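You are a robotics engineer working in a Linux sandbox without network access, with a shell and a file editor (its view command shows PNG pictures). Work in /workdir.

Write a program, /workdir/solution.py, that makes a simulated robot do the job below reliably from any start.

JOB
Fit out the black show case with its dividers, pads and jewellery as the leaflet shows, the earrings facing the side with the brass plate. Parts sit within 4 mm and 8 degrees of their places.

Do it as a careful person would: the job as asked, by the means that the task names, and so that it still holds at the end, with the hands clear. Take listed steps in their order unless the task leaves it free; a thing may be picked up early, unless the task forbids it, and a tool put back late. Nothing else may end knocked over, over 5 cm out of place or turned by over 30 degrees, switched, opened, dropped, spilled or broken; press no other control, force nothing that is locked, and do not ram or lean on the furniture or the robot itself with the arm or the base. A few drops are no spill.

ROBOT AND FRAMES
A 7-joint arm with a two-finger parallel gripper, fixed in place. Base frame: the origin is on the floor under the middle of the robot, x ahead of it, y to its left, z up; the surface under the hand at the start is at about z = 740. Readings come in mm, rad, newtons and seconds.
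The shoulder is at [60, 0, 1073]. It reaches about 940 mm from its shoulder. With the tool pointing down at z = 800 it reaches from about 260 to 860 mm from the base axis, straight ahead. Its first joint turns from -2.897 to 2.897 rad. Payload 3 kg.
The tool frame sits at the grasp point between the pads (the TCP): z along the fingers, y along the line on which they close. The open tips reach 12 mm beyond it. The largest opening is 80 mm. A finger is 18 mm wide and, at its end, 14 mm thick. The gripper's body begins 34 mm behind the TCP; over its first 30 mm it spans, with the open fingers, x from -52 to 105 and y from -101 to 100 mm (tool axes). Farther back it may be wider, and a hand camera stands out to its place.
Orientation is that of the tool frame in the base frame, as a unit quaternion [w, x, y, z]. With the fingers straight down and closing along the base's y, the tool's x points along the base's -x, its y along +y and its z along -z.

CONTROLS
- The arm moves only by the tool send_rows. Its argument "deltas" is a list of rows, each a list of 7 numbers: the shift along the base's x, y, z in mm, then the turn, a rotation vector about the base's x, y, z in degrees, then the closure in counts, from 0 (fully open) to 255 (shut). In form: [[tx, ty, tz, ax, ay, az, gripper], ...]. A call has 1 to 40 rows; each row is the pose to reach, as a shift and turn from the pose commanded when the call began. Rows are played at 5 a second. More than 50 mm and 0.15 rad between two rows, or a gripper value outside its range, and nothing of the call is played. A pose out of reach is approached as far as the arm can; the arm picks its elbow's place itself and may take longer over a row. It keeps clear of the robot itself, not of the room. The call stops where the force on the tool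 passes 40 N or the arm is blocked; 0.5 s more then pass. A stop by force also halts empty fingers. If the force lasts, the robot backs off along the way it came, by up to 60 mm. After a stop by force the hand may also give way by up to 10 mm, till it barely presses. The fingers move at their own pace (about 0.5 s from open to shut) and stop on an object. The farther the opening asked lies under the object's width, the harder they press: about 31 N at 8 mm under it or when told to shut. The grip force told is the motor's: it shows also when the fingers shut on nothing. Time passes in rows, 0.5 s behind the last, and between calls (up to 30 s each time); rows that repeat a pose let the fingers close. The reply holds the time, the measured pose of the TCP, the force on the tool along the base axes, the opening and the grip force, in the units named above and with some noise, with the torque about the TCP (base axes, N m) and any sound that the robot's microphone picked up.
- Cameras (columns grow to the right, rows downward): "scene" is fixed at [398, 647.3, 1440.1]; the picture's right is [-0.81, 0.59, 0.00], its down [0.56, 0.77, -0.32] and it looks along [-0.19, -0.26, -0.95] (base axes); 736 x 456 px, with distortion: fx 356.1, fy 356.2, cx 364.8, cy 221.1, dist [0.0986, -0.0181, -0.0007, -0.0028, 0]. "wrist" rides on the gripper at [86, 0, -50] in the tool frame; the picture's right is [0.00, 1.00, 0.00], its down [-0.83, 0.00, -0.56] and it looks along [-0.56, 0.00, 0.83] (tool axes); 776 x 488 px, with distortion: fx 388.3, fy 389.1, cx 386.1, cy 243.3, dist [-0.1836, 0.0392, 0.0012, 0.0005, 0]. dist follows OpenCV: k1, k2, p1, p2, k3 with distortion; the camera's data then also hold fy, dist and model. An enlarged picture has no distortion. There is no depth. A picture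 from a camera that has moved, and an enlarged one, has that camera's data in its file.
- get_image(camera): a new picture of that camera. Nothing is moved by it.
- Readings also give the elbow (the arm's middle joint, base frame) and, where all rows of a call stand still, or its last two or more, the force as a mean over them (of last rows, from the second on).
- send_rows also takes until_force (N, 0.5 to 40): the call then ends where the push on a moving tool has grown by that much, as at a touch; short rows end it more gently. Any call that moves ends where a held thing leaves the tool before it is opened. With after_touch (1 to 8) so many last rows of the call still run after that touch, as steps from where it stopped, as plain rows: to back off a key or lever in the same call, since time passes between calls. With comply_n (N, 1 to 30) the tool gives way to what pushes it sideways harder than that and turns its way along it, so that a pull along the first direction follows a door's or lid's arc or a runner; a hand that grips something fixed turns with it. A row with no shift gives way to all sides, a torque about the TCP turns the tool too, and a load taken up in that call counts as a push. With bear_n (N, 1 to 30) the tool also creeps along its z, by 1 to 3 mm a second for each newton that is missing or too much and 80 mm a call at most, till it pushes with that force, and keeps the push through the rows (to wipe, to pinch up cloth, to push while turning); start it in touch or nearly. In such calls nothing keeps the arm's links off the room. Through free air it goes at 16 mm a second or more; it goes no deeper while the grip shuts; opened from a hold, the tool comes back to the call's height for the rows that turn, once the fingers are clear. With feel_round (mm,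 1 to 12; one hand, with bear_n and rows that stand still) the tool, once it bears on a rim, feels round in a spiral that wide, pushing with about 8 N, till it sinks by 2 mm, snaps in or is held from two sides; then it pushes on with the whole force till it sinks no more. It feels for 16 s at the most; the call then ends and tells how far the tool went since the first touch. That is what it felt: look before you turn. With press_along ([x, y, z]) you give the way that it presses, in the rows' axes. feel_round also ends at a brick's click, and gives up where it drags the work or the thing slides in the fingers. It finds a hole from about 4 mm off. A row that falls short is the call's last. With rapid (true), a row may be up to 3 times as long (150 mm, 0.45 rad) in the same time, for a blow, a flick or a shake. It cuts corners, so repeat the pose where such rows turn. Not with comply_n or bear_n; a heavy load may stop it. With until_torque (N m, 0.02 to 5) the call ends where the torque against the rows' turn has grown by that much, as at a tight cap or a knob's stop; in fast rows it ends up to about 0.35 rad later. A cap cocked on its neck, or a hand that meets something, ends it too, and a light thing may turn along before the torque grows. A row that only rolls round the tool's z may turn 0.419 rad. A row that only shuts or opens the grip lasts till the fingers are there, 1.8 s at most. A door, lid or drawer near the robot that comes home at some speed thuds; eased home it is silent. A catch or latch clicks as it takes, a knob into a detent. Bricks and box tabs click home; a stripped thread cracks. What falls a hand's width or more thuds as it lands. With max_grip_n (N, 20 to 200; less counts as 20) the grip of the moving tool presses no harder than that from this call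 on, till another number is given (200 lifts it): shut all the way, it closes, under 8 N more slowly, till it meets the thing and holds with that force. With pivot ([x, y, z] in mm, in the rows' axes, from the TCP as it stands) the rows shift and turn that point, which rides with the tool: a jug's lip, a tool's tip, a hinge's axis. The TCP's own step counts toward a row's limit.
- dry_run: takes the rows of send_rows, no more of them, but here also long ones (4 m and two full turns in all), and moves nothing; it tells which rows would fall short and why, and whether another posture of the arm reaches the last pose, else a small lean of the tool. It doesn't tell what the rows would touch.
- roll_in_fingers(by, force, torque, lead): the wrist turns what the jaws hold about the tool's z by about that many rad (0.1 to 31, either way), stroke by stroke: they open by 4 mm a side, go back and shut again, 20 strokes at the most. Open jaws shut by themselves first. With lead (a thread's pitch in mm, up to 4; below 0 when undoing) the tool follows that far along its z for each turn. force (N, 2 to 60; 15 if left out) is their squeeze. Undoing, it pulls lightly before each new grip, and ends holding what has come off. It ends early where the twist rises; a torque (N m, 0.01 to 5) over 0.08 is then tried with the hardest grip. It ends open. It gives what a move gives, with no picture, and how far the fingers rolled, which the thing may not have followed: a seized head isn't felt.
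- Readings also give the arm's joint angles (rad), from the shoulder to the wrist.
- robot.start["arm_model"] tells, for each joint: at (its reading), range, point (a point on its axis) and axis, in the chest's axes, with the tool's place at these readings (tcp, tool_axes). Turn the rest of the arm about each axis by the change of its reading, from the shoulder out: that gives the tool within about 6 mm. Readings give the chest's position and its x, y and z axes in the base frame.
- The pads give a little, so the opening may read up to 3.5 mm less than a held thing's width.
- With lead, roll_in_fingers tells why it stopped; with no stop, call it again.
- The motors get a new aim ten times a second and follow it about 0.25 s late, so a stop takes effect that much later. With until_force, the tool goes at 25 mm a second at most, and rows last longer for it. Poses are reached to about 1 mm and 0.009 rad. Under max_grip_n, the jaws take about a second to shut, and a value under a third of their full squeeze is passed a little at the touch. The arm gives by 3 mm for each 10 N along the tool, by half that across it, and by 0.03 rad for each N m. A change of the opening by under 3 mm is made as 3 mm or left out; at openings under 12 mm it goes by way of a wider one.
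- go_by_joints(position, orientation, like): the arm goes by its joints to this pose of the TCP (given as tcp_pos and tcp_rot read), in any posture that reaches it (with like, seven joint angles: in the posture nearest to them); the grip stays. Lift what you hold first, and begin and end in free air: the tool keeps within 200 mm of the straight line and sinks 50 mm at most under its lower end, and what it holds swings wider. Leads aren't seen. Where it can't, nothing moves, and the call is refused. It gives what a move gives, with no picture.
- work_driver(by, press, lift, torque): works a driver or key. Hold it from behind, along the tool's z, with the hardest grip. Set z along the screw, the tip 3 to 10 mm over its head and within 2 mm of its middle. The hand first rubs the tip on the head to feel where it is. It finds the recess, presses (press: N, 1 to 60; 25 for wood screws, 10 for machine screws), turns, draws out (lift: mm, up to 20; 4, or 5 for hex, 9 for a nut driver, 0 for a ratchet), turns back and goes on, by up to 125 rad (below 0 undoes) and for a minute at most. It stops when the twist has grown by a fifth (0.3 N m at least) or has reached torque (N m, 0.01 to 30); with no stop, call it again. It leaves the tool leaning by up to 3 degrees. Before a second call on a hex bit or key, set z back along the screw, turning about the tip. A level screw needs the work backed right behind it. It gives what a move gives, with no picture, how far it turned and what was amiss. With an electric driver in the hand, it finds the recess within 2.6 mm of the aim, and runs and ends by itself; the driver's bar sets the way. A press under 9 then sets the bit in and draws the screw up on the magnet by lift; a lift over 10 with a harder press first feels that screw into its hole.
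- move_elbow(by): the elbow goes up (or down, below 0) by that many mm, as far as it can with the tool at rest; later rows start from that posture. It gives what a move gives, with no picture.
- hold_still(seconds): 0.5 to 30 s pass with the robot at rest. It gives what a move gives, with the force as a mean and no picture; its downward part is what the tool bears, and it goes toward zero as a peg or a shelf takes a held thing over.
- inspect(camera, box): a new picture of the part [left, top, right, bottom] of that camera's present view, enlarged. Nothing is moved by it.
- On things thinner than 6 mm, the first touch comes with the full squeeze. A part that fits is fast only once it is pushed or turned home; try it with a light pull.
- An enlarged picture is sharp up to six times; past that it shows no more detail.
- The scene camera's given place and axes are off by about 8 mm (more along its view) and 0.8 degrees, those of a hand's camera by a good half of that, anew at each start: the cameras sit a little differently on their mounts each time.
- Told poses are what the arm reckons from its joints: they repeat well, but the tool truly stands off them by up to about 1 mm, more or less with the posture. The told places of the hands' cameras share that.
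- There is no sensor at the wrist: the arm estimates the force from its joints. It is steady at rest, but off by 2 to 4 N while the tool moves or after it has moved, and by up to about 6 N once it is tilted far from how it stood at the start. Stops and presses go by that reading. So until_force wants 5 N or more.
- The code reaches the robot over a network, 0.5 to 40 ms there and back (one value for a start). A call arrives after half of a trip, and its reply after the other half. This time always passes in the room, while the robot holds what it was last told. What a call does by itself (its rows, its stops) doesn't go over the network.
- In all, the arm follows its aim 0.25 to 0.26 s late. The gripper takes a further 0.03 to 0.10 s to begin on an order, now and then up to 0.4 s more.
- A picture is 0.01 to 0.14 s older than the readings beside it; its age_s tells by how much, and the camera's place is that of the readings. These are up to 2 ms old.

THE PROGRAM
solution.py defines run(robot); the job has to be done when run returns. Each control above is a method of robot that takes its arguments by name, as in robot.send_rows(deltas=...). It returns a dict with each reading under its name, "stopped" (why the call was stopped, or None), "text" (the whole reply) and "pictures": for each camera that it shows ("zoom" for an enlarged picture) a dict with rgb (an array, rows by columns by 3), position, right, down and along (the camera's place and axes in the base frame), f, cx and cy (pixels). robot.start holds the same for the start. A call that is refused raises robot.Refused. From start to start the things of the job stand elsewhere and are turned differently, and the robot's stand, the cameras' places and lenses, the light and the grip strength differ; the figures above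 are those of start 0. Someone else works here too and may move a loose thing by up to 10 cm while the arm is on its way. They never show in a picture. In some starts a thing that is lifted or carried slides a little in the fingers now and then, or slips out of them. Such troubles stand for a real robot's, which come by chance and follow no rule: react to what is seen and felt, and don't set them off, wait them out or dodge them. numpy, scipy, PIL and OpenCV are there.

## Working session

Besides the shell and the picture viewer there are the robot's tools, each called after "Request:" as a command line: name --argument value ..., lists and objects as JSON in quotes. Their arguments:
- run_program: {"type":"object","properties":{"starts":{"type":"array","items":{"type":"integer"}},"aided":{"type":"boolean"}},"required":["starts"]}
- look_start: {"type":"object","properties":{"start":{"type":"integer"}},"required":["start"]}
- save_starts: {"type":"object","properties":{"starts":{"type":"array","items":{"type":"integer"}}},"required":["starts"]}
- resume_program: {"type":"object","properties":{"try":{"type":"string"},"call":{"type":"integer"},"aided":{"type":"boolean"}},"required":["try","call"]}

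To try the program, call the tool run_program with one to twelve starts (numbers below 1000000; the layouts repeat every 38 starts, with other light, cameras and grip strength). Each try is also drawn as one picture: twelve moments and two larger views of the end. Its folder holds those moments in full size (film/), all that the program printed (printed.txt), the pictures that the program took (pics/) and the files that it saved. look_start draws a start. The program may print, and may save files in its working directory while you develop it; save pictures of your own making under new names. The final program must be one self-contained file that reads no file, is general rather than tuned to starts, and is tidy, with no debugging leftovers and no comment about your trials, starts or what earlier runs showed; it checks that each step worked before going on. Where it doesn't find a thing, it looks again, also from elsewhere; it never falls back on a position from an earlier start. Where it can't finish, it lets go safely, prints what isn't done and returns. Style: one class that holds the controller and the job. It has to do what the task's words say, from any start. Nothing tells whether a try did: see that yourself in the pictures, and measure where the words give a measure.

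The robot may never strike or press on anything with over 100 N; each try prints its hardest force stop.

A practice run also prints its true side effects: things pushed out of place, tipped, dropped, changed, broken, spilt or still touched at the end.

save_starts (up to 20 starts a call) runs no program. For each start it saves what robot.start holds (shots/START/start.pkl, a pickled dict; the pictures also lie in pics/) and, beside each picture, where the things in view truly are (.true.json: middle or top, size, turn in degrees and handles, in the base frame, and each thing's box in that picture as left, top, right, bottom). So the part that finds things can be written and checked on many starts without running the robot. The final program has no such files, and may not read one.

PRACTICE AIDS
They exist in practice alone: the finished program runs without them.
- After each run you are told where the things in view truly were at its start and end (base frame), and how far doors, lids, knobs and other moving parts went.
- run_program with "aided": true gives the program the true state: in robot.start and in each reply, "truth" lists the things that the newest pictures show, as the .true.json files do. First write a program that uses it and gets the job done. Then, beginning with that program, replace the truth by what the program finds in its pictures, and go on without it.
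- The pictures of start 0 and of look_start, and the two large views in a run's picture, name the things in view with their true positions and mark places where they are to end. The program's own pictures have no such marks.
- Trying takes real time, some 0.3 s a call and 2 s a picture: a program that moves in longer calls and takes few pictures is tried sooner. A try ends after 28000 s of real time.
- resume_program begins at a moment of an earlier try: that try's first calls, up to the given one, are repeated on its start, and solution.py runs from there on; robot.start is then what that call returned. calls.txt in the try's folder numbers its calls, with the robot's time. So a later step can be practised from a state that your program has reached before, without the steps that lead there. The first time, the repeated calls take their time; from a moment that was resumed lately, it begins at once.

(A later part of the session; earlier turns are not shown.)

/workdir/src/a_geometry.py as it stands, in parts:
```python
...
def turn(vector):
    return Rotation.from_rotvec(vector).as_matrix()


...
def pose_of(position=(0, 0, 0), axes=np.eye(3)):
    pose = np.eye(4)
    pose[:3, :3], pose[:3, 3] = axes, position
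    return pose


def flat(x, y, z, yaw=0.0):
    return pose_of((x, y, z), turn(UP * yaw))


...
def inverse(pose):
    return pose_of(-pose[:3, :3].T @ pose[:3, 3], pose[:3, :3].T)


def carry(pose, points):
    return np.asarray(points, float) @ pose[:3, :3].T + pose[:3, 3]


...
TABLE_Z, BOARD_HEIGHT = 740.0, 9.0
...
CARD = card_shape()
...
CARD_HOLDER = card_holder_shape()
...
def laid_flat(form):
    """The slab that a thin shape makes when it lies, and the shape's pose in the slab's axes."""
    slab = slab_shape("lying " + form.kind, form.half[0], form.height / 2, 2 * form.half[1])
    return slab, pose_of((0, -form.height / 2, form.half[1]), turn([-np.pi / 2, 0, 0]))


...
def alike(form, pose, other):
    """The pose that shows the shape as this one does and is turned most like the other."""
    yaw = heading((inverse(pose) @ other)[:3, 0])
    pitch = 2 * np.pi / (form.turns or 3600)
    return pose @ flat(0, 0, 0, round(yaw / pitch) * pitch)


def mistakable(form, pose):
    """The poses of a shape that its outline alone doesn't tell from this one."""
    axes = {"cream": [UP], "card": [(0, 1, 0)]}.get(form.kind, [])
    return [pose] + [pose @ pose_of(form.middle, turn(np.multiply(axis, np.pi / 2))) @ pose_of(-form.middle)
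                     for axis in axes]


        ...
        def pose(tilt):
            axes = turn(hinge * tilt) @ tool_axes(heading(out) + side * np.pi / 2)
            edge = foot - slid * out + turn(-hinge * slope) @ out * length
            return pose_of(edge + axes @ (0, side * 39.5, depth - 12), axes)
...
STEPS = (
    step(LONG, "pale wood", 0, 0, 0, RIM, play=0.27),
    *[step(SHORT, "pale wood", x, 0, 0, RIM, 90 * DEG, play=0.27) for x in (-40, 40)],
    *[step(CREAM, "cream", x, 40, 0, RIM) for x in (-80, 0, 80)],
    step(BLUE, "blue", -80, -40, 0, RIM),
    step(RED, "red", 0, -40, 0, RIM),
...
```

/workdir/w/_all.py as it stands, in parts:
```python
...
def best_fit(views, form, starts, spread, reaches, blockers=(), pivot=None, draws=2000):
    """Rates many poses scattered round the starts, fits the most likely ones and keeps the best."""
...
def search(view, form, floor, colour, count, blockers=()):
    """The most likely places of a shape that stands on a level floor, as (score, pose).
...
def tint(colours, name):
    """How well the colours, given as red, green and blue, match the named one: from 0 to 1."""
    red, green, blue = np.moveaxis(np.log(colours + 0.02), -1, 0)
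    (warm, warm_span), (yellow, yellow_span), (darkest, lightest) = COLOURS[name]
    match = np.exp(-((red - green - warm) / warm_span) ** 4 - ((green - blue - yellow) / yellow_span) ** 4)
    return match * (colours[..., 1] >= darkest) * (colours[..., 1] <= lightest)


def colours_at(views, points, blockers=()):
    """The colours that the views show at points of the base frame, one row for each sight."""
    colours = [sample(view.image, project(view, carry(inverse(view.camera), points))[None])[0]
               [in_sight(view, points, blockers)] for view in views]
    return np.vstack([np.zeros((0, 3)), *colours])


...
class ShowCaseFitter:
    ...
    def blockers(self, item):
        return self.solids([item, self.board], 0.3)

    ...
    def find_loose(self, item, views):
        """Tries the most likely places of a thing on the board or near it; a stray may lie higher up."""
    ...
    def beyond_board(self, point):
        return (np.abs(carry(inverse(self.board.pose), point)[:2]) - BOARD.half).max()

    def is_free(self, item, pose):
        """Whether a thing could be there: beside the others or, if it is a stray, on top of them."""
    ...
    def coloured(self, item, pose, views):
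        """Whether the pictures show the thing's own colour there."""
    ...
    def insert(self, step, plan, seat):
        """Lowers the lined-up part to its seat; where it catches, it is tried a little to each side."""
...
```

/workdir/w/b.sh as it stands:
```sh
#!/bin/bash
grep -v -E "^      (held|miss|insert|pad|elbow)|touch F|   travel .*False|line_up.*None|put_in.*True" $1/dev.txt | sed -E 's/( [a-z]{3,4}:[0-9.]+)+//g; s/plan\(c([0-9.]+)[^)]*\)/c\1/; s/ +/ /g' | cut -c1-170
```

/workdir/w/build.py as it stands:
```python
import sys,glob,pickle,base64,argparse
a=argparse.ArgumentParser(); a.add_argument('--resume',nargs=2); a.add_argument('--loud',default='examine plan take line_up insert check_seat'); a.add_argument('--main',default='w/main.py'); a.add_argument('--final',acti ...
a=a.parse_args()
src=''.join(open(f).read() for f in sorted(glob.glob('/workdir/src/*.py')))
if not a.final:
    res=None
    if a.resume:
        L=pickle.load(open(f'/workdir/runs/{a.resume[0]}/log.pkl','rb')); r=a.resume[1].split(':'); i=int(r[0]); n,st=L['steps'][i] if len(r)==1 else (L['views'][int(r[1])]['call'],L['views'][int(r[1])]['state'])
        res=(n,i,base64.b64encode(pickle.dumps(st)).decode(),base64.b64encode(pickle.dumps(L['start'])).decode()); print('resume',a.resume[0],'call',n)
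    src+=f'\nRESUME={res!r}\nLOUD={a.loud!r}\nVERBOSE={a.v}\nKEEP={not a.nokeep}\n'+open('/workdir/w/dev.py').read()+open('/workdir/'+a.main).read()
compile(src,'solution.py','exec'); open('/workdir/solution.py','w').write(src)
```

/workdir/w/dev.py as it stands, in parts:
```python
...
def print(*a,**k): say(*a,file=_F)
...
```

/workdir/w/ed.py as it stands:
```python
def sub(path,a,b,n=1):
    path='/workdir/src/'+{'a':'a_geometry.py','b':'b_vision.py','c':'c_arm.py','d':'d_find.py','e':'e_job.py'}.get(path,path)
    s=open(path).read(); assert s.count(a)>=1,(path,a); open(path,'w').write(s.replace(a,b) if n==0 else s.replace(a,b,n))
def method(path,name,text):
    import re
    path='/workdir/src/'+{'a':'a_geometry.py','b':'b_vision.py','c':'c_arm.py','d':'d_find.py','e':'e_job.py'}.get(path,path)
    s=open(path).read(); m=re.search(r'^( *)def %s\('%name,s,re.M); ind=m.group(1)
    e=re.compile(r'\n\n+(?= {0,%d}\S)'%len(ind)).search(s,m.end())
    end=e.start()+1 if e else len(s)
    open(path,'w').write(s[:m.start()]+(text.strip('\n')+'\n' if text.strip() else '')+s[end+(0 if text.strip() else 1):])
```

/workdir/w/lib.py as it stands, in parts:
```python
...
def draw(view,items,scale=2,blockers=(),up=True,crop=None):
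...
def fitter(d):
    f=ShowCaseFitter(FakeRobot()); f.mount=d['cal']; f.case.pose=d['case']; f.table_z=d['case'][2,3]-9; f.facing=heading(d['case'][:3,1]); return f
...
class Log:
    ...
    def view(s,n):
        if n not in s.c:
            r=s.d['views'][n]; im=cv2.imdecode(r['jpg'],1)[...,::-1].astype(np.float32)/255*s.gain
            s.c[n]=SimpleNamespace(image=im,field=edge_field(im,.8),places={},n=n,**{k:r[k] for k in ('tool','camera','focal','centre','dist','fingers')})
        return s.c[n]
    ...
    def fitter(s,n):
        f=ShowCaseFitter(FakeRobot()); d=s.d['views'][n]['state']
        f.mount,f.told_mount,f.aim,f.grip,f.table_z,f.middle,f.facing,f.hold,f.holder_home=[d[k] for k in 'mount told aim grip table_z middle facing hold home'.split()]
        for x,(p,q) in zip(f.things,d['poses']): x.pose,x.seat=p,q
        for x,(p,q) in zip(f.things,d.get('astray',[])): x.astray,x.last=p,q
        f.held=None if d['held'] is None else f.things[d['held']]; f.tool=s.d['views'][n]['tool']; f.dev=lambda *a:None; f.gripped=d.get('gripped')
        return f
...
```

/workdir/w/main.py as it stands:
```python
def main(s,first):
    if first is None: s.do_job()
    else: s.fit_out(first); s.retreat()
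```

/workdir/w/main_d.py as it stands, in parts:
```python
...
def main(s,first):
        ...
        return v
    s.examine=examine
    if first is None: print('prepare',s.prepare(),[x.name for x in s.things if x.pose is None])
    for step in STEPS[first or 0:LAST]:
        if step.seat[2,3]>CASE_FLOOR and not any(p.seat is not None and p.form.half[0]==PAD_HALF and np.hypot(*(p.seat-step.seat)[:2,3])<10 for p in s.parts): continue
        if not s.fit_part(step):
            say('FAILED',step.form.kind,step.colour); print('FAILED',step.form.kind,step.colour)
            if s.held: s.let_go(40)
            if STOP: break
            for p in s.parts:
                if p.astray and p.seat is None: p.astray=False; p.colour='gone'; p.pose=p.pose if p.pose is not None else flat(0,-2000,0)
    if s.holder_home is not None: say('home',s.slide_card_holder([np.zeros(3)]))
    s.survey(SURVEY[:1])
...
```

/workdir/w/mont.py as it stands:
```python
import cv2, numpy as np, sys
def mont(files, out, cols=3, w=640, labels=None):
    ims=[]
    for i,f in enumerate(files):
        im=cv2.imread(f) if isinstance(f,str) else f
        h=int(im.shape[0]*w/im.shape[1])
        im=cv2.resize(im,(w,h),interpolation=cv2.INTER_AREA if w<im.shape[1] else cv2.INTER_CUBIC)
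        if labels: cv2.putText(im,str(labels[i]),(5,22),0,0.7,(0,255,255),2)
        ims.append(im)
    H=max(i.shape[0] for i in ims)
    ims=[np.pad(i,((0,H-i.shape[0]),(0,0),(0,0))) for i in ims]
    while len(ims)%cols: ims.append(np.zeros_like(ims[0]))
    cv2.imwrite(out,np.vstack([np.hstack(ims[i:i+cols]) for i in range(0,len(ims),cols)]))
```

```bash
cd /workdir; export OMP_NUM_THREADS=1; cat > /tmp/t.py <<'E'
import sys,time; sys.path.insert(0,'/workdir/w')
from t33 import *
L=Log('031_start251'); f=L.fitter(2); it=[p for p in f.parts if p.name=='black card'][0]; it.pose=None; it.astray=True
print([ (n,r['call']) for n,r in enumerate(L.d['views'][:8])], it.last)
vs=[L.view(k) for k in (4,3,2)]
se=f.settle
def settle(item,pose,views,doubt):
    r=se(item,pose,views,doubt); print(carry(pose,CARD.middle),pose[2,:3],'->',carry(r[0],CARD.middle),r[0][2,:3],round(r[1],2),f.is_free(item,r[0]),f.coloured(item,r[0],views)); return r
f.settle=settle
print(f.find_loose(it,vs))
print('truth start')
p=f.case.pose@flat(-18,40,49)@pose_of(-CARD.middle)
for q in mistakable(CARD,p): r=settle(it,q,vs,8)
mont([draw(v,[(CARD,r[0])],4,crop=15) for v in vs],'/workdir/w/m.png',3,400)
E
python /tmp/t.py
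```

```text
[(0, 393), (1, 398), (2, 409), (3, 413), (4, 417), (5, 421), (6, 425), (7, 429)] [554.35 433.37 845.9 ]
[550.71 645.08 779.93] [0. 0. 1.] -> [566.53 651.08 785.83] [ 0.51 -0.21  0.83] 0.37 False True
[550.71 645.08 779.93] [-1.  0.  0.] -> [562.16 639.98 793.16] [-0.76 -0.6  -0.26] 0.38 True False
[751.68 448.55 779.93] [0. 0. 1.] -> [760.2  458.99 779.07] [ 0.   -0.08  1.  ] 0.39 False False
[751.68 448.55 779.93] [-1.  0.  0.] -> [761.46 475.62 766.47] [-0.58  0.7   0.41] 0.6 False False
[751.15 462.06 779.93] [0. 0. 1.] -> [756.47 471.29 764.56] [-0.54 -0.33  0.77] 0.44 False False
[751.15 462.06 779.93] [-1.  0.  0.] -> [755.47 473.44 775.56] [-0.62 -0.63 -0.46] 0.44 False False
[675.58 499.38 779.93] [0. 0. 1.] -> [681.98 498.12 791.66] [-0.49  0.23  0.84] 0.25 True False
[675.58 499.38 779.93] [-1.  0.  0.] -> [675.74 499.72 797.2 ] [-0.99 -0.1   0.  ] 0.27 True False
[699.4  440.29 779.93] [0. 0. 1.] -> [708.58 449.87 776.35] [ 0.01 -0.53  0.85] 0.21 True False
[699.4  440.29 779.93] [-1.  0.  0.] -> [697.58 436.88 766.72] [-0.97  0.25 -0.01] 0.19 True False
[443.32 409.41 779.93] [0. 0. 1.] -> [450.84 419.34 771.49] [0.   0.79 0.61] 0.52 True False
[443.32 409.41 779.93] [-1.  0.  0.] -> [442.69 421.03 777.24] [-0.56  0.83  0.  ] 0.4 True False
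[658.65 476.91 779.93] [0. 0. 1.] -> [664.17 490.18 777.03] [-0.05 -0.55  0.83] 0.25 True False
[658.65 476.91 779.93] [-1.  0.  0.] -> [673.14 488.02 766.54] [-0.82 -0.54 -0.16] 0.25 True False
[659.26 506.8  779.93] [0. 0. 1.] -> [662.88 522.73 786.12] [ 0.4  -0.59  0.7 ] 0.26 True False
[659.26 506.8  779.93] [-1.  0.  0.] -> [662.04 503.55 785.38] [-1.   -0.09 -0.  ] 0.13 True False
[434.7  451.73 779.93] [0. 0. 1.] -> [449.49 447.67 772.16] [ 0.03 -0.72  0.7 ] 0.33 True False
[434.7  451.73 779.93] [-1.  0.  0.] -> [437.43 449.56 769.99] [-0.68 -0.66  0.33] 0.44 True False
[593.69 572.14 779.93] [0. 0. 1.] -> [597.01 579.14 789.12] [0.42 0.3  0.86] 0.32 True True
[593.69 572.14 779.93] [-1.  0.  0.] -> [601.95 584.82 786.62] [-0.82  0.45  0.34] 0.29 True True
[675.71 462.92 779.93] [0. 0. 1.] -> [675.07 480.38 776.49] [0.01 0.55 0.84] 0.24 True False
[675.71 462.92 779.93] [-1.  0.  0.] -> [693.46 469.79 765.51] [-0.84  0.54  0.01] 0.32 True False
[443.18 469.86 779.93] [0. 0. 1.] -> [432.82 460.74 780.67] [-0.   -0.04  1.  ] 0.32 True True
[443.18 469.86 779.93] [-1.  0.  0.] -> [438.81 453.59 766.5 ] [-0.6   0.75 -0.29] 0.47 True False
None
truth start
[542.05 446.84 796.93] [0. 0. 1.] -> [546.58 450.55 793.21] [-0.4   0.2   0.89] 0.41 True True
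[542.05 446.84 796.93] [-1.  0.  0.] -> [543.04 446.24 796.46] [-0.98 -0.   -0.2 ] 0.62 True True
```

View /workdir/w/m.png

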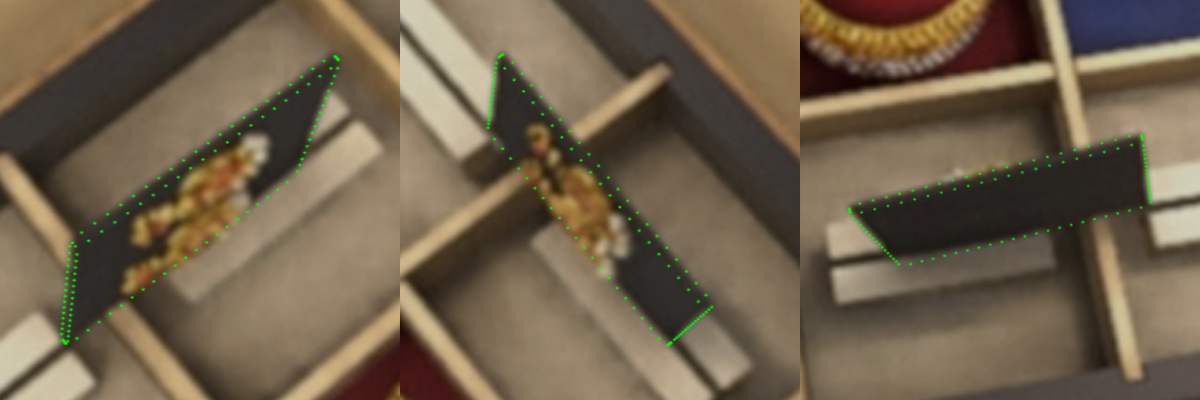

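```bash
cd /workdir; export OMP_NUM_THREADS=1; python - <<'E'
import sys; sys.path.insert(0,'/workdir/w')
from ed import *
method('d','find_card','''
    def along_slot(self, item, views, slot, heights):
        """The pose along a slot at which a card would show most of its colour at these heights."""
        points = np.array([(x, 0, z) for x, z in product(range(-22, 23, 4), heights)])
        poses = [slot @ pose_of((x, 0, 0), turn([lean, 0, 0]))
                 for x, lean in product(range(-110, 111, 4), (0.09, -0.09))]
        return max(poses, key=lambda pose: tint(colours_at(views, carry(pose, points)), item.colour).sum())

    def find_card(self, item, views):
        if self.card_holder.pose is None:
            return None
        slot = alike(CARD_HOLDER, self.card_holder.pose, self.board.pose) @ flat(0, 0, 4)
        pose, support = best_fit(views, CARD, [self.along_slot(item, views, slot, (52, 56, 60))],
                                 (4, 1, 1, 0.08, 0.01, 0.02), (6, 4, 2), self.blockers(item))
        if support < 0.4 or not self.coloured(item, pose, views):
            return None
        # Earrings on the side in view hide much of the card's own colour.
        body = carry(pose, list(product(np.linspace(-17.6, 17.6, 12), [0], (22, 30, 38))))
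        colours = colours_at(views, body, self.blockers(item))
        bare = len(colours) > 10 and tint(colours, item.colour).mean() > 0.85
        front_in_view = carry(inverse(pose), views[0].camera[:3, 3])[1] < 0
        return pose @ flat(0, 0, 0, np.pi if bare == front_in_view else 0)

    def likely_places(self, item, views):
        """Poses near which a thing may be, the most likely first; a stray may lie higher up, or flat."""
        ways = [(item.form, np.eye(4), BOARD_HEIGHT)]
        if item.astray:
            form, within = laid_flat(item.form) if item.form.thin else ways[0][:2]
            ways += [(form, within, BOARD_HEIGHT + floor) for floor in (0, 14, 30)[not item.form.thin:]]
        colour, places = item.colour if item.form.turns else None, []
        for view, (form, within, floor) in product(views, ways):
            key = form.kind, colour, floor
            if key not in view.places:
                view.places[key] = search(view, form, self.table_z + floor, colour, 6, self.blockers(item))
            places += [(score - 0.4 * (form is CARD), pose @ within) for score, pose in view.places[key]]
        first = [] if item.pose is None else [item.pose]
        if item.form is CARD:
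            slots = [self.case.pose @ STEPS[-3].seat, *[self.card_holder.pose] * (self.card_holder.pose is not None)]
            first += [self.along_slot(item, views, slot, (36, 42, 48, 54)) for slot in slots]
        return first + [pose for _, pose in sorted(places, key=lambda place: -place[0])]
''')
method('d','find_loose','''
    def find_loose(self, item, views):
        """Tries the most likely places of a thing on the board or near it."""
        doubt, tried, best = 15 if item.form is CARD_HOLDER else 8 if item.astray else 5, [], (None, 0.35)
        for pose in self.likely_places(item, views):
            middle = carry(pose, item.form.middle)
            if len(tried) == 5 + 7 * item.astray or best[1] > (0.85 if item.form.thin else 0.6):
                break
            if (self.beyond_board(middle) < 160 and self.is_free(item, pose)
                    and all(np.linalg.norm(middle - other) > 10 for other in tried)):
                tried.append(middle)
                pose, support = max((self.settle(item, start, views, doubt) for start in mistakable(item.form, pose)),
                                    key=lambda fit: fit[1])
                if support > best[1] and self.is_free(item, pose) and self.coloured(item, pose, views):
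                    best = pose, support
        return best[0]
''')
E
python - <<'E'
import sys; sys.path.insert(0,'/workdir/w')
from lib import *
L=Log('030_start251'); 
print([(n,r['call']) for n,r in enumerate(L.d['views']) if n<50])
E
python w/t33.py 031_start251 2:black 38:pink 22:teal; python w/t33.py 030_start251 2:black 31:teal 44:pink
```

```text
[(0, 393), (1, 398), (2, 409), (3, 413), (4, 417), (5, 421), (6, 425), (7, 445), (8, 449), (9, 466), (10, 470), (11, 474), (12, 478), (13, 482), (14, 486), (15, 490), (16, 518), (17, 522), (18, 527), (19, 534), (20, 538), (21, 542), (22, 546), (23, 565), (24, 569), (25, 588), (26, 592), (27, 611), (28, 615), (29, 634), (30, 639), (31, 650), (32, 654), (33, 658), (34, 662), (35, 666), (36, 685), (37, 689), (38, 708), (39, 712), (40, 731), (41, 735), (42, 754), (43, 758), (44, 769), (45, 773), (46, 777), (47, 781), (48, 785), (49, 789)]
black card [543.07 446.23 796.46] board [-17.49 105.01  57.67] y [-0.02  1.   -0.  ] z [-0.98 -0.02  0.2 ] [([542.0, 445.0, 798.0], 79, [767.0, 829.0])] 37s
    ('direct', '', np.float64(16.9)) 0s
pink card [782.79 230.78 782.47] board [304.39 121.71  43.77] y [-0.    0.96 -0.29] z [-1.  0.  0.] [([782.0, 230.0, 784.0], 90, [759.0, 809.0])] 34s
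    relocate width 2  cost 6.1 to [-260.    -95.2    33.45]
    True 3s
teal card [600.96 385.48 792.92] board [ 66.39 102.88  54.16] y [0.   1.   0.07] z [ 0.   -0.07  1.  ] [([600.0, 384.0, 794.0], 4, [762.0, 826.0])] 12s
    ('direct', '', np.float64(0.4)) 0s
black card [558.33 393.06 781.23] board [30.86 78.14 42.47] y [0.01 0.08 1.  ] z [-0.13 -0.99  0.08] [([559.0, 393.0, 781.0], 86, [775.0, 786.0])] 16s
    relocate width 2 scoop cost 3.7 to [-260.    -84.8    33.45]
    True 7s
teal card [579.55 349.49 780.4 ] board [76.65 62.26 41.67] y [ 0.01 -0.33  0.94] z [-0.01 -0.94 -0.33] [([580.0, 350.0, 779.0], 110, [766.0, 793.0])] 16s
    relocate width 2 scoop cost 3.1 to [-260.    -83.35   40.3 ]
    True 5s
pink card [722.79 225.1  758.23] board [265.92  75.31  19.55] y [-0.01 -0.25  0.97] z [-0.   -0.97 -0.25] [([724.0, 226.0, 757.0], 105, [746.0, 768.0])] 16s
    herd [266.  75.   9.] [ 330. -154.   12.] 1
    True 2s
```

```bash
cd /workdir; sed -i 's/^SEED=.*/SEED=None; DROP_ROWS=(7,14); LAST=16; REPEAT=1; STOP=False/; s/^KINDS=.*/KINDS={"card":1,"long":.5,"short":.4}/' w/main_d.py; sed -i 's/            if STOP: break/            if STOP or step.form is not CARD: break/' w/main_d.py; python w/build.py --main w/main_d.py --loud "take relocate topple lean_on_holder steer_card put_in check_seat push_clear stand_up bring_nearer push_upright"
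```

```text
(no output)
```

Request:
run_program --starts '[267,271,274,279,254,257]' --aided true

```text
start 267: the program ran to its end; ended at 780 s after 312 calls; force stops 1, the hardest at 40 N; side effects: none; picture: runs/036_start267/film.png
truly, at the start (base frame, mm): black show case middle [568.0, 313.0, 764.0], turned -45.0 degrees; long divider middle [469.0, 214.0, 765.0], turned -45.0 degrees; short divider middle [444.0, 190.0, 765.0], turned -45.0 degrees; short divider middle [419.0, 165.0, 765.0], turned -45.0 degrees; cream slotted pad middle [403.0, 454.0, 758.0], turned 100.0 degrees; pink earring card middle [858.0, 86.0, 785.0], turned -45.0 degrees; cream slotted pad middle [378.0, 587.0, 758.0], turned 26.0 degrees; black earring card middle [738.0, 207.0, 785.0], turned -45.0 degrees; cream slotted pad middle [328.0, 363.0, 758.0], turned -116.0 degrees; teal earring card middle [798.0, 147.0, 785.0], turned -45.0 degrees; blue finger pad middle [248.0, 514.0, 770.0], turned -33.0 degrees; gold band ring middle [262.0, 248.0, 744.0], turned -108.0 degrees; narrow gold bangle middle [177.0, 396.0, 755.0], turned -9.0 degrees; blue finger pad middle [663.0, 125.0, 770.0], turned -45.0 degrees; silver band ring middle [586.0, 58.0, 753.0], turned 53.0 degrees; narrow silver bangle middle [637.0, -68.0, 755.0], turned -50.0 degrees
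truly, at the end (base frame, mm): black show case middle [568.0, 313.0, 764.0], turned -45.0 degrees; long divider middle [569.0, 313.0, 766.0], turned -45.0 degrees; short divider middle [443.0, 189.0, 765.0], turned -45.0 degrees; short divider middle [580.0, -48.0, 742.0], turned 135.0 degrees; cream slotted pad middle [403.0, 454.0, 758.0], turned 100.0 degrees; pink earring card middle [858.0, 86.0, 785.0], turned -45.0 degrees; cream slotted pad middle [378.0, 587.0, 758.0], turned 26.0 degrees; black earring card middle [738.0, 207.0, 785.0], turned -45.0 degrees; cream slotted pad middle [328.0, 363.0, 758.0], turned -116.0 degrees; teal earring card middle [798.0, 146.0, 785.0], turned -45.0 degrees; blue finger pad middle [248.0, 514.0, 770.0], turned -33.0 degrees; gold band ring middle [262.0, 248.0, 744.0], turned -108.0 degrees; narrow gold bangle middle [177.0, 396.0, 755.0], turned -9.0 degrees; blue finger pad middle [663.0, 125.0, 770.0], turned -45.0 degrees; silver band ring middle [586.0, 58.0, 753.0], turned 53.0 degrees; narrow silver bangle middle [637.0, -68.0, 755.0], turned -50.0 degrees
FAILED short pale wood
seated 1 real 1059

start 271: the program ran to its end; ended at 1935 s after 1201 calls; force stops 0; side effects: none; picture: runs/036_start271/film.png
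truly, at the start (base frame, mm): black show case middle [447.0, 434.0, 764.0], turned -44.0 degrees; long divider middle [350.0, 334.0, 765.0], turned -44.0 degrees; short divider middle [325.0, 309.0, 765.0], turned -44.0 degrees; short divider middle [301.0, 283.0, 765.0], turned -44.0 degrees; cream slotted pad middle [346.0, 624.0, 758.0], turned 170.0 degrees; pink earring card middle [741.0, 213.0, 785.0], turned -44.0 degrees; cream slotted pad middle [254.0, 720.0, 758.0], turned 55.0 degrees; black earring card middle [619.0, 331.0, 785.0], turned -44.0 degrees; cream slotted pad middle [258.0, 545.0, 758.0], turned -133.0 degrees; teal earring card middle [680.0, 272.0, 785.0], turned -44.0 degrees; blue finger pad middle [92.0, 623.0, 770.0], turned -149.0 degrees; gold band ring middle [226.0, 403.0, 753.0], turned -93.0 degrees; narrow gold bangle middle [42.0, 514.0, 755.0], turned -41.0 degrees; blue finger pad middle [546.0, 248.0, 770.0], turned -44.0 degrees; silver band ring middle [417.0, 220.0, 753.0], turned -65.0 degrees; narrow silver bangle middle [534.0, 103.0, 755.0], turned -65.0 degrees
truly, at the end (base frame, mm): black show case middle [447.0, 434.0, 764.0], turned -44.0 degrees; long divider middle [447.0, 435.0, 766.0], turned -44.0 degrees; short divider middle [476.0, 407.0, 766.0], turned -134.0 degrees; short divider middle [419.0, 463.0, 766.0], turned -134.0 degrees; cream slotted pad middle [475.0, 464.0, 764.0], turned 136.0 degrees; pink earring card middle [741.0, 213.0, 785.0], turned -44.0 degrees; cream slotted pad middle [533.0, 407.0, 764.0], turned -44.0 degrees; black earring card middle [472.0, 462.0, 794.0], turned -44.0 degrees; cream slotted pad middle [418.0, 519.0, 764.0], turned -44.0 degrees; teal earring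 card middle [552.0, 374.0, 781.0], turned -55.0 degrees; blue finger pad middle [477.0, 351.0, 776.0], turned -134.0 degrees; gold band ring middle [362.0, 462.0, 764.0], turned -92.0 degrees; narrow gold bangle middle [419.0, 406.0, 778.0], turned -71.0 degrees; blue finger pad middle [362.0, 462.0, 776.0], turned -44.0 degrees; silver band ring middle [478.0, 352.0, 764.0], turned -49.0 degrees; narrow silver bangle middle [420.0, 405.0, 766.0], turned -50.0 degrees
FAILED card teal
FAILED card pink
seated 14 real 1774

start 274: the program ran to its end; ended at 449 s after 262 calls; force stops 0; side effects: none; picture: runs/036_start274/film.png
truly, at the start (base frame, mm): black show case middle [491.0, 366.0, 764.0], turned -45.0 degrees; long divider middle [392.0, 268.0, 765.0], turned -45.0 degrees; short divider middle [367.0, 243.0, 765.0], turned -45.0 degrees; short divider middle [342.0, 219.0, 765.0], turned -45.0 degrees; cream slotted pad middle [397.0, 568.0, 758.0], turned 118.0 degrees; pink earring card middle [781.0, 139.0, 785.0], turned -45.0 degrees; cream slotted pad middle [305.0, 618.0, 758.0], turned -45.0 degrees; black earring card middle [661.0, 260.0, 785.0], turned -45.0 degrees; cream slotted pad middle [304.0, 463.0, 758.0], turned -45.0 degrees; teal earring card middle [721.0, 200.0, 785.0], turned -45.0 degrees; blue finger pad middle [132.0, 466.0, 770.0], turned 101.0 degrees; gold band ring middle [157.0, 601.0, 753.0], turned -24.0 degrees; narrow gold bangle middle [169.0, 335.0, 752.0], turned 104.0 degrees; blue finger pad middle [586.0, 179.0, 770.0], turned -45.0 degrees; silver band ring middle [441.0, 109.0, 753.0], turned 95.0 degrees; narrow silver bangle middle [520.0, 2.0, 755.0], turned -65.0 degrees
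truly, at the end (base frame, mm): black show case middle [491.0, 367.0, 764.0], turned -45.0 degrees; long divider middle [452.0, 337.0, 769.0], turned -45.0 degrees; short divider middle [367.0, 243.0, 765.0], turned -45.0 degrees; short divider middle [342.0, 219.0, 765.0], turned -45.0 degrees; cream slotted pad middle [397.0, 568.0, 758.0], turned 118.0 degrees; pink earring card middle [781.0, 139.0, 785.0], turned -45.0 degrees; cream slotted pad middle [305.0, 618.0, 758.0], turned -45.0 degrees; black earring card middle [661.0, 260.0, 785.0], turned -45.0 degrees; cream slotted pad middle [304.0, 463.0, 758.0], turned -45.0 degrees; teal earring card middle [721.0, 200.0, 785.0], turned -45.0 degrees; blue finger pad middle [132.0, 466.0, 770.0], turned 101.0 degrees; gold band ring middle [157.0, 601.0, 753.0], turned -24.0 degrees; narrow gold bangle middle [169.0, 335.0, 752.0], turned 104.0 degrees; blue finger pad middle [586.0, 179.0, 770.0], turned -45.0 degrees; silver band ring middle [441.0, 109.0, 753.0], turned 95.0 degrees; narrow silver bangle middle [519.0, 1.0, 755.0], turned -65.0 degrees
FAILED long pale wood
seated 0 real 404

start 279: the program ran to its end; ended at 460 s after 203 calls; force stops 0; side effects: none; picture: runs/036_start279/film.png
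truly, at the start (base frame, mm): black show case middle [607.0, 394.0, 764.0], turned -45.0 degrees; long divider middle [507.0, 295.0, 765.0], turned -45.0 degrees; short divider middle [483.0, 270.0, 765.0], turned -45.0 degrees; short divider middle [458.0, 246.0, 765.0], turned -45.0 degrees; cream slotted pad middle [498.0, 567.0, 758.0], turned -45.0 degrees; pink earring card middle [896.0, 167.0, 785.0], turned -45.0 degrees; cream slotted pad middle [477.0, 688.0, 757.0], turned 73.0 degrees; black earring card middle [777.0, 288.0, 785.0], turned -45.0 degrees; cream slotted pad middle [394.0, 495.0, 758.0], turned 172.0 degrees; teal earring card middle [837.0, 227.0, 785.0], turned -45.0 degrees; blue finger pad middle [341.0, 633.0, 770.0], turned 136.0 degrees; gold band ring middle [257.0, 500.0, 753.0], turned -83.0 degrees; narrow gold bangle middle [276.0, 390.0, 754.0], turned -115.0 degrees; blue finger pad middle [702.0, 206.0, 770.0], turned -45.0 degrees; silver band ring middle [359.0, 300.0, 750.0], turned 26.0 degrees; narrow silver bangle middle [638.0, 68.0, 755.0], turned -112.0 degrees
truly, at the end (base frame, mm): black show case middle [607.0, 394.0, 764.0], turned -45.0 degrees; long divider middle [563.0, 352.0, 790.0], turned -45.0 degrees; short divider middle [483.0, 270.0, 765.0], turned -45.0 degrees; short divider middle [458.0, 246.0, 765.0], turned -45.0 degrees; cream slotted pad middle [498.0, 567.0, 758.0], turned -45.0 degrees; pink earring card middle [896.0, 167.0, 785.0], turned -45.0 degrees; cream slotted pad middle [477.0, 688.0, 757.0], turned 73.0 degrees; black earring card middle [776.0, 287.0, 785.0], turned -45.0 degrees; cream slotted pad middle [394.0, 495.0, 758.0], turned 172.0 degrees; teal earring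 card middle [836.0, 227.0, 785.0], turned -45.0 degrees; blue finger pad middle [341.0, 633.0, 770.0], turned 136.0 degrees; gold band ring middle [257.0, 500.0, 753.0], turned -83.0 degrees; narrow gold bangle middle [276.0, 390.0, 754.0], turned -115.0 degrees; blue finger pad middle [702.0, 206.0, 770.0], turned -45.0 degrees; silver band ring middle [359.0, 300.0, 750.0], turned 26.0 degrees; narrow silver bangle middle [638.0, 68.0, 755.0], turned -112.0 degrees
FAILED long pale wood
seated 0 real 581

start 254: the program ran to its end; ended at 2450 s after 1362 calls; force stops 0; side effects: none; picture: runs/036_start254/film.png
truly, at the start (base frame, mm): black show case middle [494.0, 385.0, 764.0], turned -46.0 degrees; long divider middle [392.0, 288.0, 765.0], turned -46.0 degrees; short divider middle [367.0, 264.0, 765.0], turned -46.0 degrees; short divider middle [342.0, 240.0, 765.0], turned -46.0 degrees; cream slotted pad middle [388.0, 560.0, 758.0], turned -46.0 degrees; pink earring card middle [778.0, 152.0, 785.0], turned -46.0 degrees; cream slotted pad middle [352.0, 667.0, 758.0], turned 41.0 degrees; black earring card middle [661.0, 275.0, 785.0], turned -46.0 degrees; cream slotted pad middle [295.0, 506.0, 758.0], turned -179.0 degrees; teal earring card middle [720.0, 214.0, 785.0], turned -46.0 degrees; blue finger pad middle [127.0, 542.0, 770.0], turned 159.0 degrees; gold band ring middle [203.0, 584.0, 753.0], turned -69.0 degrees; narrow gold bangle middle [202.0, 335.0, 753.0], turned -149.0 degrees; blue finger pad middle [550.0, 154.0, 770.0], turned -42.0 degrees; silver band ring middle [422.0, 109.0, 750.0], turned -39.0 degrees; narrow silver bangle middle [505.0, 15.0, 752.0], turned 57.0 degrees
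truly, at the end (base frame, mm): black show case middle [493.0, 384.0, 764.0], turned -47.0 degrees; long divider middle [493.0, 385.0, 766.0], turned -47.0 degrees; short divider middle [521.0, 356.0, 766.0], turned -137.0 degrees; short divider middle [466.0, 414.0, 766.0], turned -137.0 degrees; cream slotted pad middle [522.0, 413.0, 764.0], turned -47.0 degrees; pink earring card middle [464.0, 468.0, 794.0], turned -47.0 degrees; cream slotted pad middle [577.0, 354.0, 764.0], turned -46.0 degrees; black earring card middle [595.0, 257.0, 764.0], turned -11.0 degrees; cream slotted pad middle [467.0, 470.0, 764.0], turned 133.0 degrees; teal earring card middle [574.0, 352.0, 794.0], turned -46.0 degrees; blue finger pad middle [519.0, 299.0, 776.0], turned 133.0 degrees; gold band ring middle [409.0, 415.0, 764.0], turned -84.0 degrees; narrow gold bangle middle [464.0, 358.0, 778.0], turned -164.0 degrees; blue finger pad middle [409.0, 415.0, 776.0], turned -46.0 degrees; silver band ring middle [519.0, 300.0, 764.0], turned -38.0 degrees; narrow silver bangle middle [463.0, 358.0, 766.0], turned 71.0 degrees
FAILED card black
seated 15 real 2611

start 257: the program ran to its end; ended at 1581 s after 1017 calls; force stops 0; side effects: none; picture: runs/036_start257/film.png
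truly, at the start (base frame, mm): black show case middle [544.0, 461.0, 764.0], turned -44.0 degrees; long divider middle [446.0, 360.0, 765.0], turned -44.0 degrees; short divider middle [422.0, 335.0, 765.0], turned -44.0 degrees; short divider middle [398.0, 310.0, 765.0], turned -44.0 degrees; cream slotted pad middle [436.0, 623.0, 758.0], turned -127.0 degrees; pink earring card middle [838.0, 241.0, 785.0], turned -44.0 degrees; cream slotted pad middle [383.0, 741.0, 758.0], turned -135.0 degrees; black earring card middle [716.0, 359.0, 785.0], turned -44.0 degrees; cream slotted pad middle [248.0, 495.0, 758.0], turned 55.0 degrees; teal earring card middle [777.0, 300.0, 785.0], turned -44.0 degrees; blue finger pad middle [229.0, 665.0, 770.0], turned -110.0 degrees; gold band ring middle [167.0, 620.0, 753.0], turned -147.0 degrees; narrow gold bangle middle [155.0, 539.0, 755.0], turned -116.0 degrees; blue finger pad middle [776.0, 107.0, 770.0], turned 72.0 degrees; silver band ring middle [641.0, 71.0, 753.0], turned 147.0 degrees; narrow silver bangle middle [527.0, 195.0, 755.0], turned 51.0 degrees
truly, at the end (base frame, mm): black show case middle [544.0, 461.0, 764.0], turned -44.0 degrees; long divider middle [544.0, 461.0, 766.0], turned -44.0 degrees; short divider middle [572.0, 434.0, 766.0], turned -134.0 degrees; short divider middle [515.0, 489.0, 766.0], turned 46.0 degrees; cream slotted pad middle [571.0, 491.0, 764.0], turned -44.0 degrees; pink earring card middle [511.0, 543.0, 794.0], turned -44.0 degrees; cream slotted pad middle [629.0, 435.0, 764.0], turned 136.0 degrees; black earring card middle [569.0, 489.0, 794.0], turned -44.0 degrees; cream slotted pad middle [514.0, 546.0, 764.0], turned 136.0 degrees; teal earring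 card middle [627.0, 433.0, 794.0], turned -44.0 degrees; blue finger pad middle [458.0, 489.0, 776.0], turned -134.0 degrees; gold band ring middle [458.0, 489.0, 764.0], turned -162.0 degrees; narrow gold bangle middle [516.0, 432.0, 778.0], turned -131.0 degrees; blue finger pad middle [574.0, 377.0, 776.0], turned 46.0 degrees; silver band ring middle [574.0, 378.0, 764.0], turned 148.0 degrees; narrow silver bangle middle [515.0, 433.0, 766.0], turned 51.0 degrees
seated 16 real 1534
```

```bash
cd /workdir; for s in 267 274 279; do echo "#### $s"; w/b.sh runs/036_start$s | grep -v "^ seat\|check_seat.*True" | cut -c1-190; done; grep -n "force\b.*40\|passe" runs/036_start267/dev.txt | cut -c1-220
```

```text
#### 267
prepare True []
== step 0 long/pale wood call 32 t 38 real 100
 take pale wood long c0.8 -> True open 3.3 v9
== step 1 short/pale wood call 60 t 101 real 149
 take pale wood short c1.2 -> True open 3.3 v15
DROP pale wood short row 8 at [496.5 272. 832.3] call 72
 put_in short/pale wood c1.2 -> False v15
 STRAY pale wood short found [466.41 251.25 774.34] tilt 100 board [-28. -51. 35.] truth ([467.0, 251.0, 775.0], -84.0, 99, [761.0, 790.0])
 take pale wood short c5.5 -> True open 20.9 v21
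 relocate pale wood short c5.5 -> True v21
 stand_up pale wood short -> True v21
 STRAY pale wood short found [451.29 84.36 744.6 ] tilt 70 board [ 80. -179. 6.] truth ([451.0, 84.0, 746.0], 135.0, 62, [739.0, 753.0])
 push_upright pale wood short P(457.6 90.6 738.8 y-45.22 t0.1) -> True v23
 stand_up pale wood short -> True v23
 refit pale wood short 7 -> False v25
 STRAY pale wood short found [457.04 89.66 750.46] tilt 8 board [ 80. -171. 12.] truth ([457.0, 89.0, 751.0], 135.0, 11, [740.0, 762.0])
 take pale wood short c1.2 -> False open 15.8 v34
 STRAY pale wood short found [454.18 86.65 753.68] tilt 35 board [ 80. -175. 15.] truth ([457.0, 89.0, 751.0], 135.0, 11, [740.0, 762.0])
 stand_up pale wood short -> False v36
 touch 0.915
 push_clear pale wood short -> True v36
 refit pale wood short 7 -> False v38
 STRAY pale wood short found [479.19 52.2 740.87] tilt 90 board [ 122. -182. 2.] truth ([479.0, 52.0, 742.0], 135.0, 90, [740.0, 744.0])
 stand_up pale wood short -> False v43
 ! call 235 stopped in row 19: the force on the tool passed its limit at 40 N (the readings are from after the stop); the commanded pose is now the measured one F [-1.7, 
 touch 0.643
 push_clear pale wood short -> True v43
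 retreat P(330.2 267.3 1039.4 y-135.23 t179.8) P(330.2 266.9 1039.1 y-135.35 t180.0) [0.759,-0.482,0.019,2.64]
 STRAY pale wood short found [541.61 -6.91 739.93] tilt 75 board [ 208. -179. 1.] truth ([540.0, -8.0, 742.0], 135.0, 90, [740.0, 744.0])
 stand_up pale wood short -> False v45
 push_clear pale wood short -> False v45
 STRAY pale wood short found [541.08 -7.47 740.02] tilt 102 board [ 208. -180. 1.] truth ([540.0, -8.0, 742.0], 135.0, 90, [740.0, 744.0])
 stand_up pale wood short -> False v47
 touch 0.707
 push_clear pale wood short -> True v47
 STRAY pale wood short found [600.62 -68.34 741.71] tilt 102 board [ 293. -180. 3.] truth ([600.0, -69.0, 742.0], 135.0, 90, [740.0, 744.0])
 stand_up pale wood short -> False v49
 touch 0.643
 push_clear pale wood short -> True v49
 STRAY pale wood short found [ 639.99 -108.81 740.69] tilt 91 board [ 350. -181. 2.] truth ([640.0, -109.0, 742.0], 135.0, 90, [740.0, 744.0])
 stand_up pale wood short -> False v51
 touch 0.743
 push_clear pale wood short -> True v51
 STRAY pale wood short found [580.55 -47.51 741.29] tilt 102 board [ 264. -180. 3.] truth ([580.0, -48.0, 742.0], 135.0, 90, [740.0, 744.0])
 stand_up pale wood short -> False v53
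 push_clear pale wood short -> False v53
 STRAY pale wood short found [580.48 -47.51 741.29] tilt 102 board [ 264. -180. 3.] truth ([580.0, -48.0, 742.0], 135.0, 90, [740.0, 744.0])
 stand_up pale wood short -> False v55
 push_clear pale wood short -> False v55
 fit_part short/pale wood -> False v55
FAILED short pale wood
end t 780 real 1059
#### 274
prepare True []
== step 0 long/pale wood call 32 t 38 real 100
 retreat P(329.9 267.1 1039.7 y-135.44 t180.0) P(330.1 267.3 1039.3 y-135.30 t180.0) [0.77,-0.482,0.01,2.64]
 take pale wood long c0.7 -> True open 3.1 v9
DROP pale wood long row 4 at [528. 329.6 836.1] call 48
 put_in long/pale wood c0.7 -> False v9
 STRAY pale wood long found [456.88 331.31 781.13] tilt 86 board [-0. 16. 42.] truth ([457.0, 332.0, 781.0], -45.0, 90, [779.0, 783.0])
 stand_up pale wood long -> False v14
 touch 0.868
 push_clear pale wood long -> True v14
 STRAY pale wood long found [395.41 392.32 777.52] tilt 84 board [-87. 15. 38.] truth ([452.0, 337.0, 769.0], -44.0, 90, [755.0, 784.0])
 stand_up pale wood long -> False v16
 touch 12.4
 push_clear pale wood long -> True v16
 STRAY pale wood long found [395.43 392.06 778.07] tilt 85 board [-86. 15. 39.] truth ([452.0, 337.0, 769.0], -45.0, 90, [755.0, 784.0])
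 stand_up pale wood long -> False v18
 touch 12.3
 push_clear pale wood long -> True v18
 STRAY pale wood long found [395.9 391.95 777.44] tilt 85 board [-86. 15. 38.] truth ([452.0, 337.0, 769.0], -45.0, 90, [755.0, 784.0])
 stand_up pale wood long -> False v20
 touch 12.2
 push_clear pale wood long -> True v20
 retreat P(330.1 267.4 1039.4 y-135.33 t179.8) P(330.1 267.3 1039.3 y-135.30 t180.0) [0.756,-0.482,0.024,2.64]
 STRAY pale wood long found [395.87 391.99 777.69] tilt 84 board [-86. 15. 38.] truth ([452.0, 337.0, 769.0], -45.0, 90, [755.0, 784.0])
 stand_up pale wood long -> False v22
 touch 12.3
 push_clear pale wood long -> True v22
 STRAY pale wood long found [395.64 392.42 777.69] tilt 85 board [-87. 15. 38.] truth ([452.0, 337.0, 769.0], -45.0, 90, [755.0, 784.0])
 stand_up pale wood long -> False v24
 touch 12.4
 push_clear pale wood long -> True v24
 STRAY pale wood long found [395.56 392.39 777.89] tilt 84 board [-87. 15. 39.] truth ([452.0, 337.0, 769.0], -45.0, 90, [755.0, 784.0])
 stand_up pale wood long -> False v26
 touch 12.4
 push_clear pale wood long -> True v26
 retreat P(329.9 267.1 1039.7 y-134.97 t179.7) P(330.1 267.3 1039.3 y-135.30 t180.0) [0.766,-0.482,0.014,2.64]
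 STRAY pale wood long found [395.56 392.47 777.69] tilt 84 board [-87. 15. 38.] truth ([452.0, 337.0, 769.0], -45.0, 90, [755.0, 784.0])
 stand_up pale wood long -> False v28
 touch 12.4
 push_clear pale wood long -> True v28
 STRAY pale wood long found [395.63 392.36 777.94] tilt 84 board [-87. 15. 39.] truth ([452.0, 337.0, 769.0], -45.0, 90, [755.0, 784.0])
 stand_up pale wood long -> False v30
 touch 12.3
 push_clear pale wood long -> True v30
 STRAY pale wood long found [395.74 392.43 777.86] tilt 85 board [-87. 16. 39.] truth ([452.0, 337.0, 769.0], -45.0, 90, [755.0, 784.0])
 stand_up pale wood long -> False v32
 touch 12.4
 push_clear pale wood long -> True v32
 retreat P(330.3 266.7 1039.2 y-135.48 t179.9) P(330.1 267.3 1039.3 y-135.30 t180.0) [0.764,-0.482,0.014,2.64]
 STRAY pale wood long found [395.47 392.58 777.44] tilt 84 board [-87. 15. 38.] truth ([452.0, 337.0, 769.0], -45.0, 90, [755.0, 784.0])
 stand_up pale wood long -> False v34
 touch 12.4
 push_clear pale wood long -> True v34
 STRAY pale wood long found [395.71 392.28 777.46] tilt 85 board [-86. 15. 38.] truth ([452.0, 337.0, 769.0], -45.0, 90, [755.0, 784.0])
 stand_up pale wood long -> False v36
 touch 12.4
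 push_clear pale wood long -> True v36
 STRAY pale wood long found [395.74 392.18 777.6 ] tilt 85 board [-86. 15. 38.] truth ([452.0, 337.0, 769.0], -45.0, 90, [755.0, 784.0])
 stand_up pale wood long -> False v38
 touch 12.3
 push_clear pale wood long -> True v38
 retreat P(329.6 267.1 1038.9 y-135.48 t179.9) P(330.1 267.3 1039.3 y-135.30 t180.0) [0.763,-0.482,0.017,2.64]
 STRAY pale wood long found [395.8 392.54 777.58] tilt 84 board [-87. 16. 38.] truth ([452.0, 337.0, 769.0], -45.0, 90, [755.0, 784.0])
 stand_up pale wood long -> False v40
 touch 12.2
 push_clear pale wood long -> True v40
 STRAY pale wood long found [395.78 392.43 777.52] tilt 85 board [-86. 16. 38.] truth ([452.0, 337.0, 769.0], -45.0, 90, [755.0, 784.0])
 stand_up pale wood long -> False v42
 touch 12.5
 push_clear pale wood long -> True v42
 fit_part long/pale wood -> False v42
FAILED long pale wood
end t 449 real 404
#### 279
prepare True []
== step 0 long/pale wood call 32 t 39 real 110
 take pale wood long c0.7 -> True open 3.2 v9
DROP pale wood long row 5 at [642.4 357.4 836.8] call 45
 put_in long/pale wood c0.7 -> False v9
 refit pale wood long 7 -> False v14
 STRAY pale wood long found [585.66 365.7 765.32] tilt 15 board [ 5. 30. 25.] truth ([563.0, 352.0, 790.0], -45.0, 0, [779.0, 801.0])
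 take pale wood long c1.6 -> False open 15.9 v20
 STRAY pale wood long found [590.9 369.68 767.7 ] tilt 52 board [ 6. 37. 28.] truth ([563.0, 352.0, 790.0], -45.0, 0, [779.0, 801.0])
 stand_up pale wood long -> False v22
 push_clear pale wood long -> False v22
 refit pale wood long 7 -> False v24
 refit pale wood long 7 -> False v29
 refit pale wood long 7 -> False v34
 refit pale wood long 7 -> False v41
 retreat P(329.8 267.2 1040.3 y-135.33 t179.7) P(329.9 267.6 1040.1 y-135.28 t180.0) [0.763,-0.482,0.019,2.64]
 refit pale wood long 7 -> False v46
 examine pale wood long -> None v46
 STRAY pale wood long MISSING [574.12 357.49 765.06] tilt -1 board [ 3. 16. 25.] truth ([563.0, 352.0, 790.0], -45.0, 0, [779.0, 801.0])
 fit_part long/pale wood -> False v46
FAILED long pale wood
end t 460 real 581
42:   ! call 235 stopped in row 19: the force on the tool passed its limit at 40 N (the readings are from after the stop); the commanded pose is now the measured one F [-1.7, -1.5, 4.0] open 0.0 at [408.6, 124.0, 752.2] 
```

```bash
cd /workdir; sed -n 18,40p runs/036_start267/dev.txt | cut -c1-250; export OMP_NUM_THREADS=1; python - <<'E'
import sys; sys.path.insert(0,'w')
from lib import *
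ims=[]
for run,ns in (('036_start267',(29,30,31)),('036_start274',(13,14,16)),('036_start279',(12,13,19))):
    L=Log(run)
    for n in ns:
        f=L.fitter(n+1); it=[p for p in f.parts if p.astray][0]
        ims.append(draw(L.view(n),[(it.form,it.pose)] if it.pose is not None else [],1))
mont(ims,'w/m.png',3,520)
E
```

```text
   line_up short/pale wood P(0.0 0.0 0.0 y0.00 t0.0) -> None   v15
   put_in short/pale wood plan(c1.2 lean 0/0 yaw 135/45 open 16) -> False   v15
  STRAY pale wood short found [466.41 251.25 774.34] tilt 100 board [-28. -51.  35.] truth ([467.0, 251.0, 775.0], -84.0, 99, [761.0, 790.0])
   take pale wood short plan(c5.5 lean 13/0 yaw 96/-45 open 34) -> True shor:0.83 shor:0.83 shor:0.33 open 20.9 v21
   relocate pale wood short plan(c5.5 lean 13/0 yaw 96/-45 open 34) -> True shor:0.83 shor:0.83 shor:0.33  v21
   stand_up pale wood short -> True shor:0.83 shor:0.83 shor:0.33  v21
  STRAY pale wood short found [451.29  84.36 744.6 ] tilt 70 board [  80. -179.    6.] truth ([451.0, 84.0, 746.0], 135.0, 62, [739.0, 753.0])
   ! call 140 stopped in row 15: touch F [0.5, 0.3, 0.4] open 49.9 at [446.5, 79.7, 752.3] 
   push_upright pale wood short P(457.6 90.6 738.8 y-45.22 t0.1) -> True   v23
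   stand_up pale wood short -> True   v23
   refit pale wood short 7 -> False shor:0.80 shor:0.80  v25
      elbow -114
      elbow -59.4 P(464.5 101.7 1003.4 y34.83 t165.7) P(464.6 101.6 1003.3 y34.65 t165.8)
  STRAY pale wood short found [457.04  89.66 750.46] tilt 8 board [  80. -171.   12.] truth ([457.0, 89.0, 751.0], 135.0, 11, [740.0, 762.0])
   ! call 177 stopped in row 9: touch F [-0.1, 0.1, 0.6] open 15.8 at [468.2, 80.5, 764.6] 
   take pale wood short plan(c1.2 lean 0/0 yaw 135/45 open 16) -> False shor:0.13 shor:0.46 shor:0.48 shor:0.68 shor:0.86 shor:0.86 open 15.8 v34
  STRAY pale wood short found [454.18  86.65 753.68] tilt 35 board [  80. -175.   15.] truth ([457.0, 89.0, 751.0], 135.0, 11, [740.0, 762.0])
   stand_up pale wood short -> False   v36
   ! call 201 stopped in row 19: touch F [-0.3, 0.8, -0.5] open 0.0 at [383.1, 156.6, 761.4] 
      touch 0.915
   push_clear pale wood short -> True   v36
   refit pale wood short 7 -> False shor:0.48 shor:0.21  v38
  STRAY pale wood short found [479.19  52.2  740.87] tilt 90 board [ 122. -182.    2.] truth ([479.0, 52.0, 742.0], 135.0, 90, [740.0, 744.0])
```

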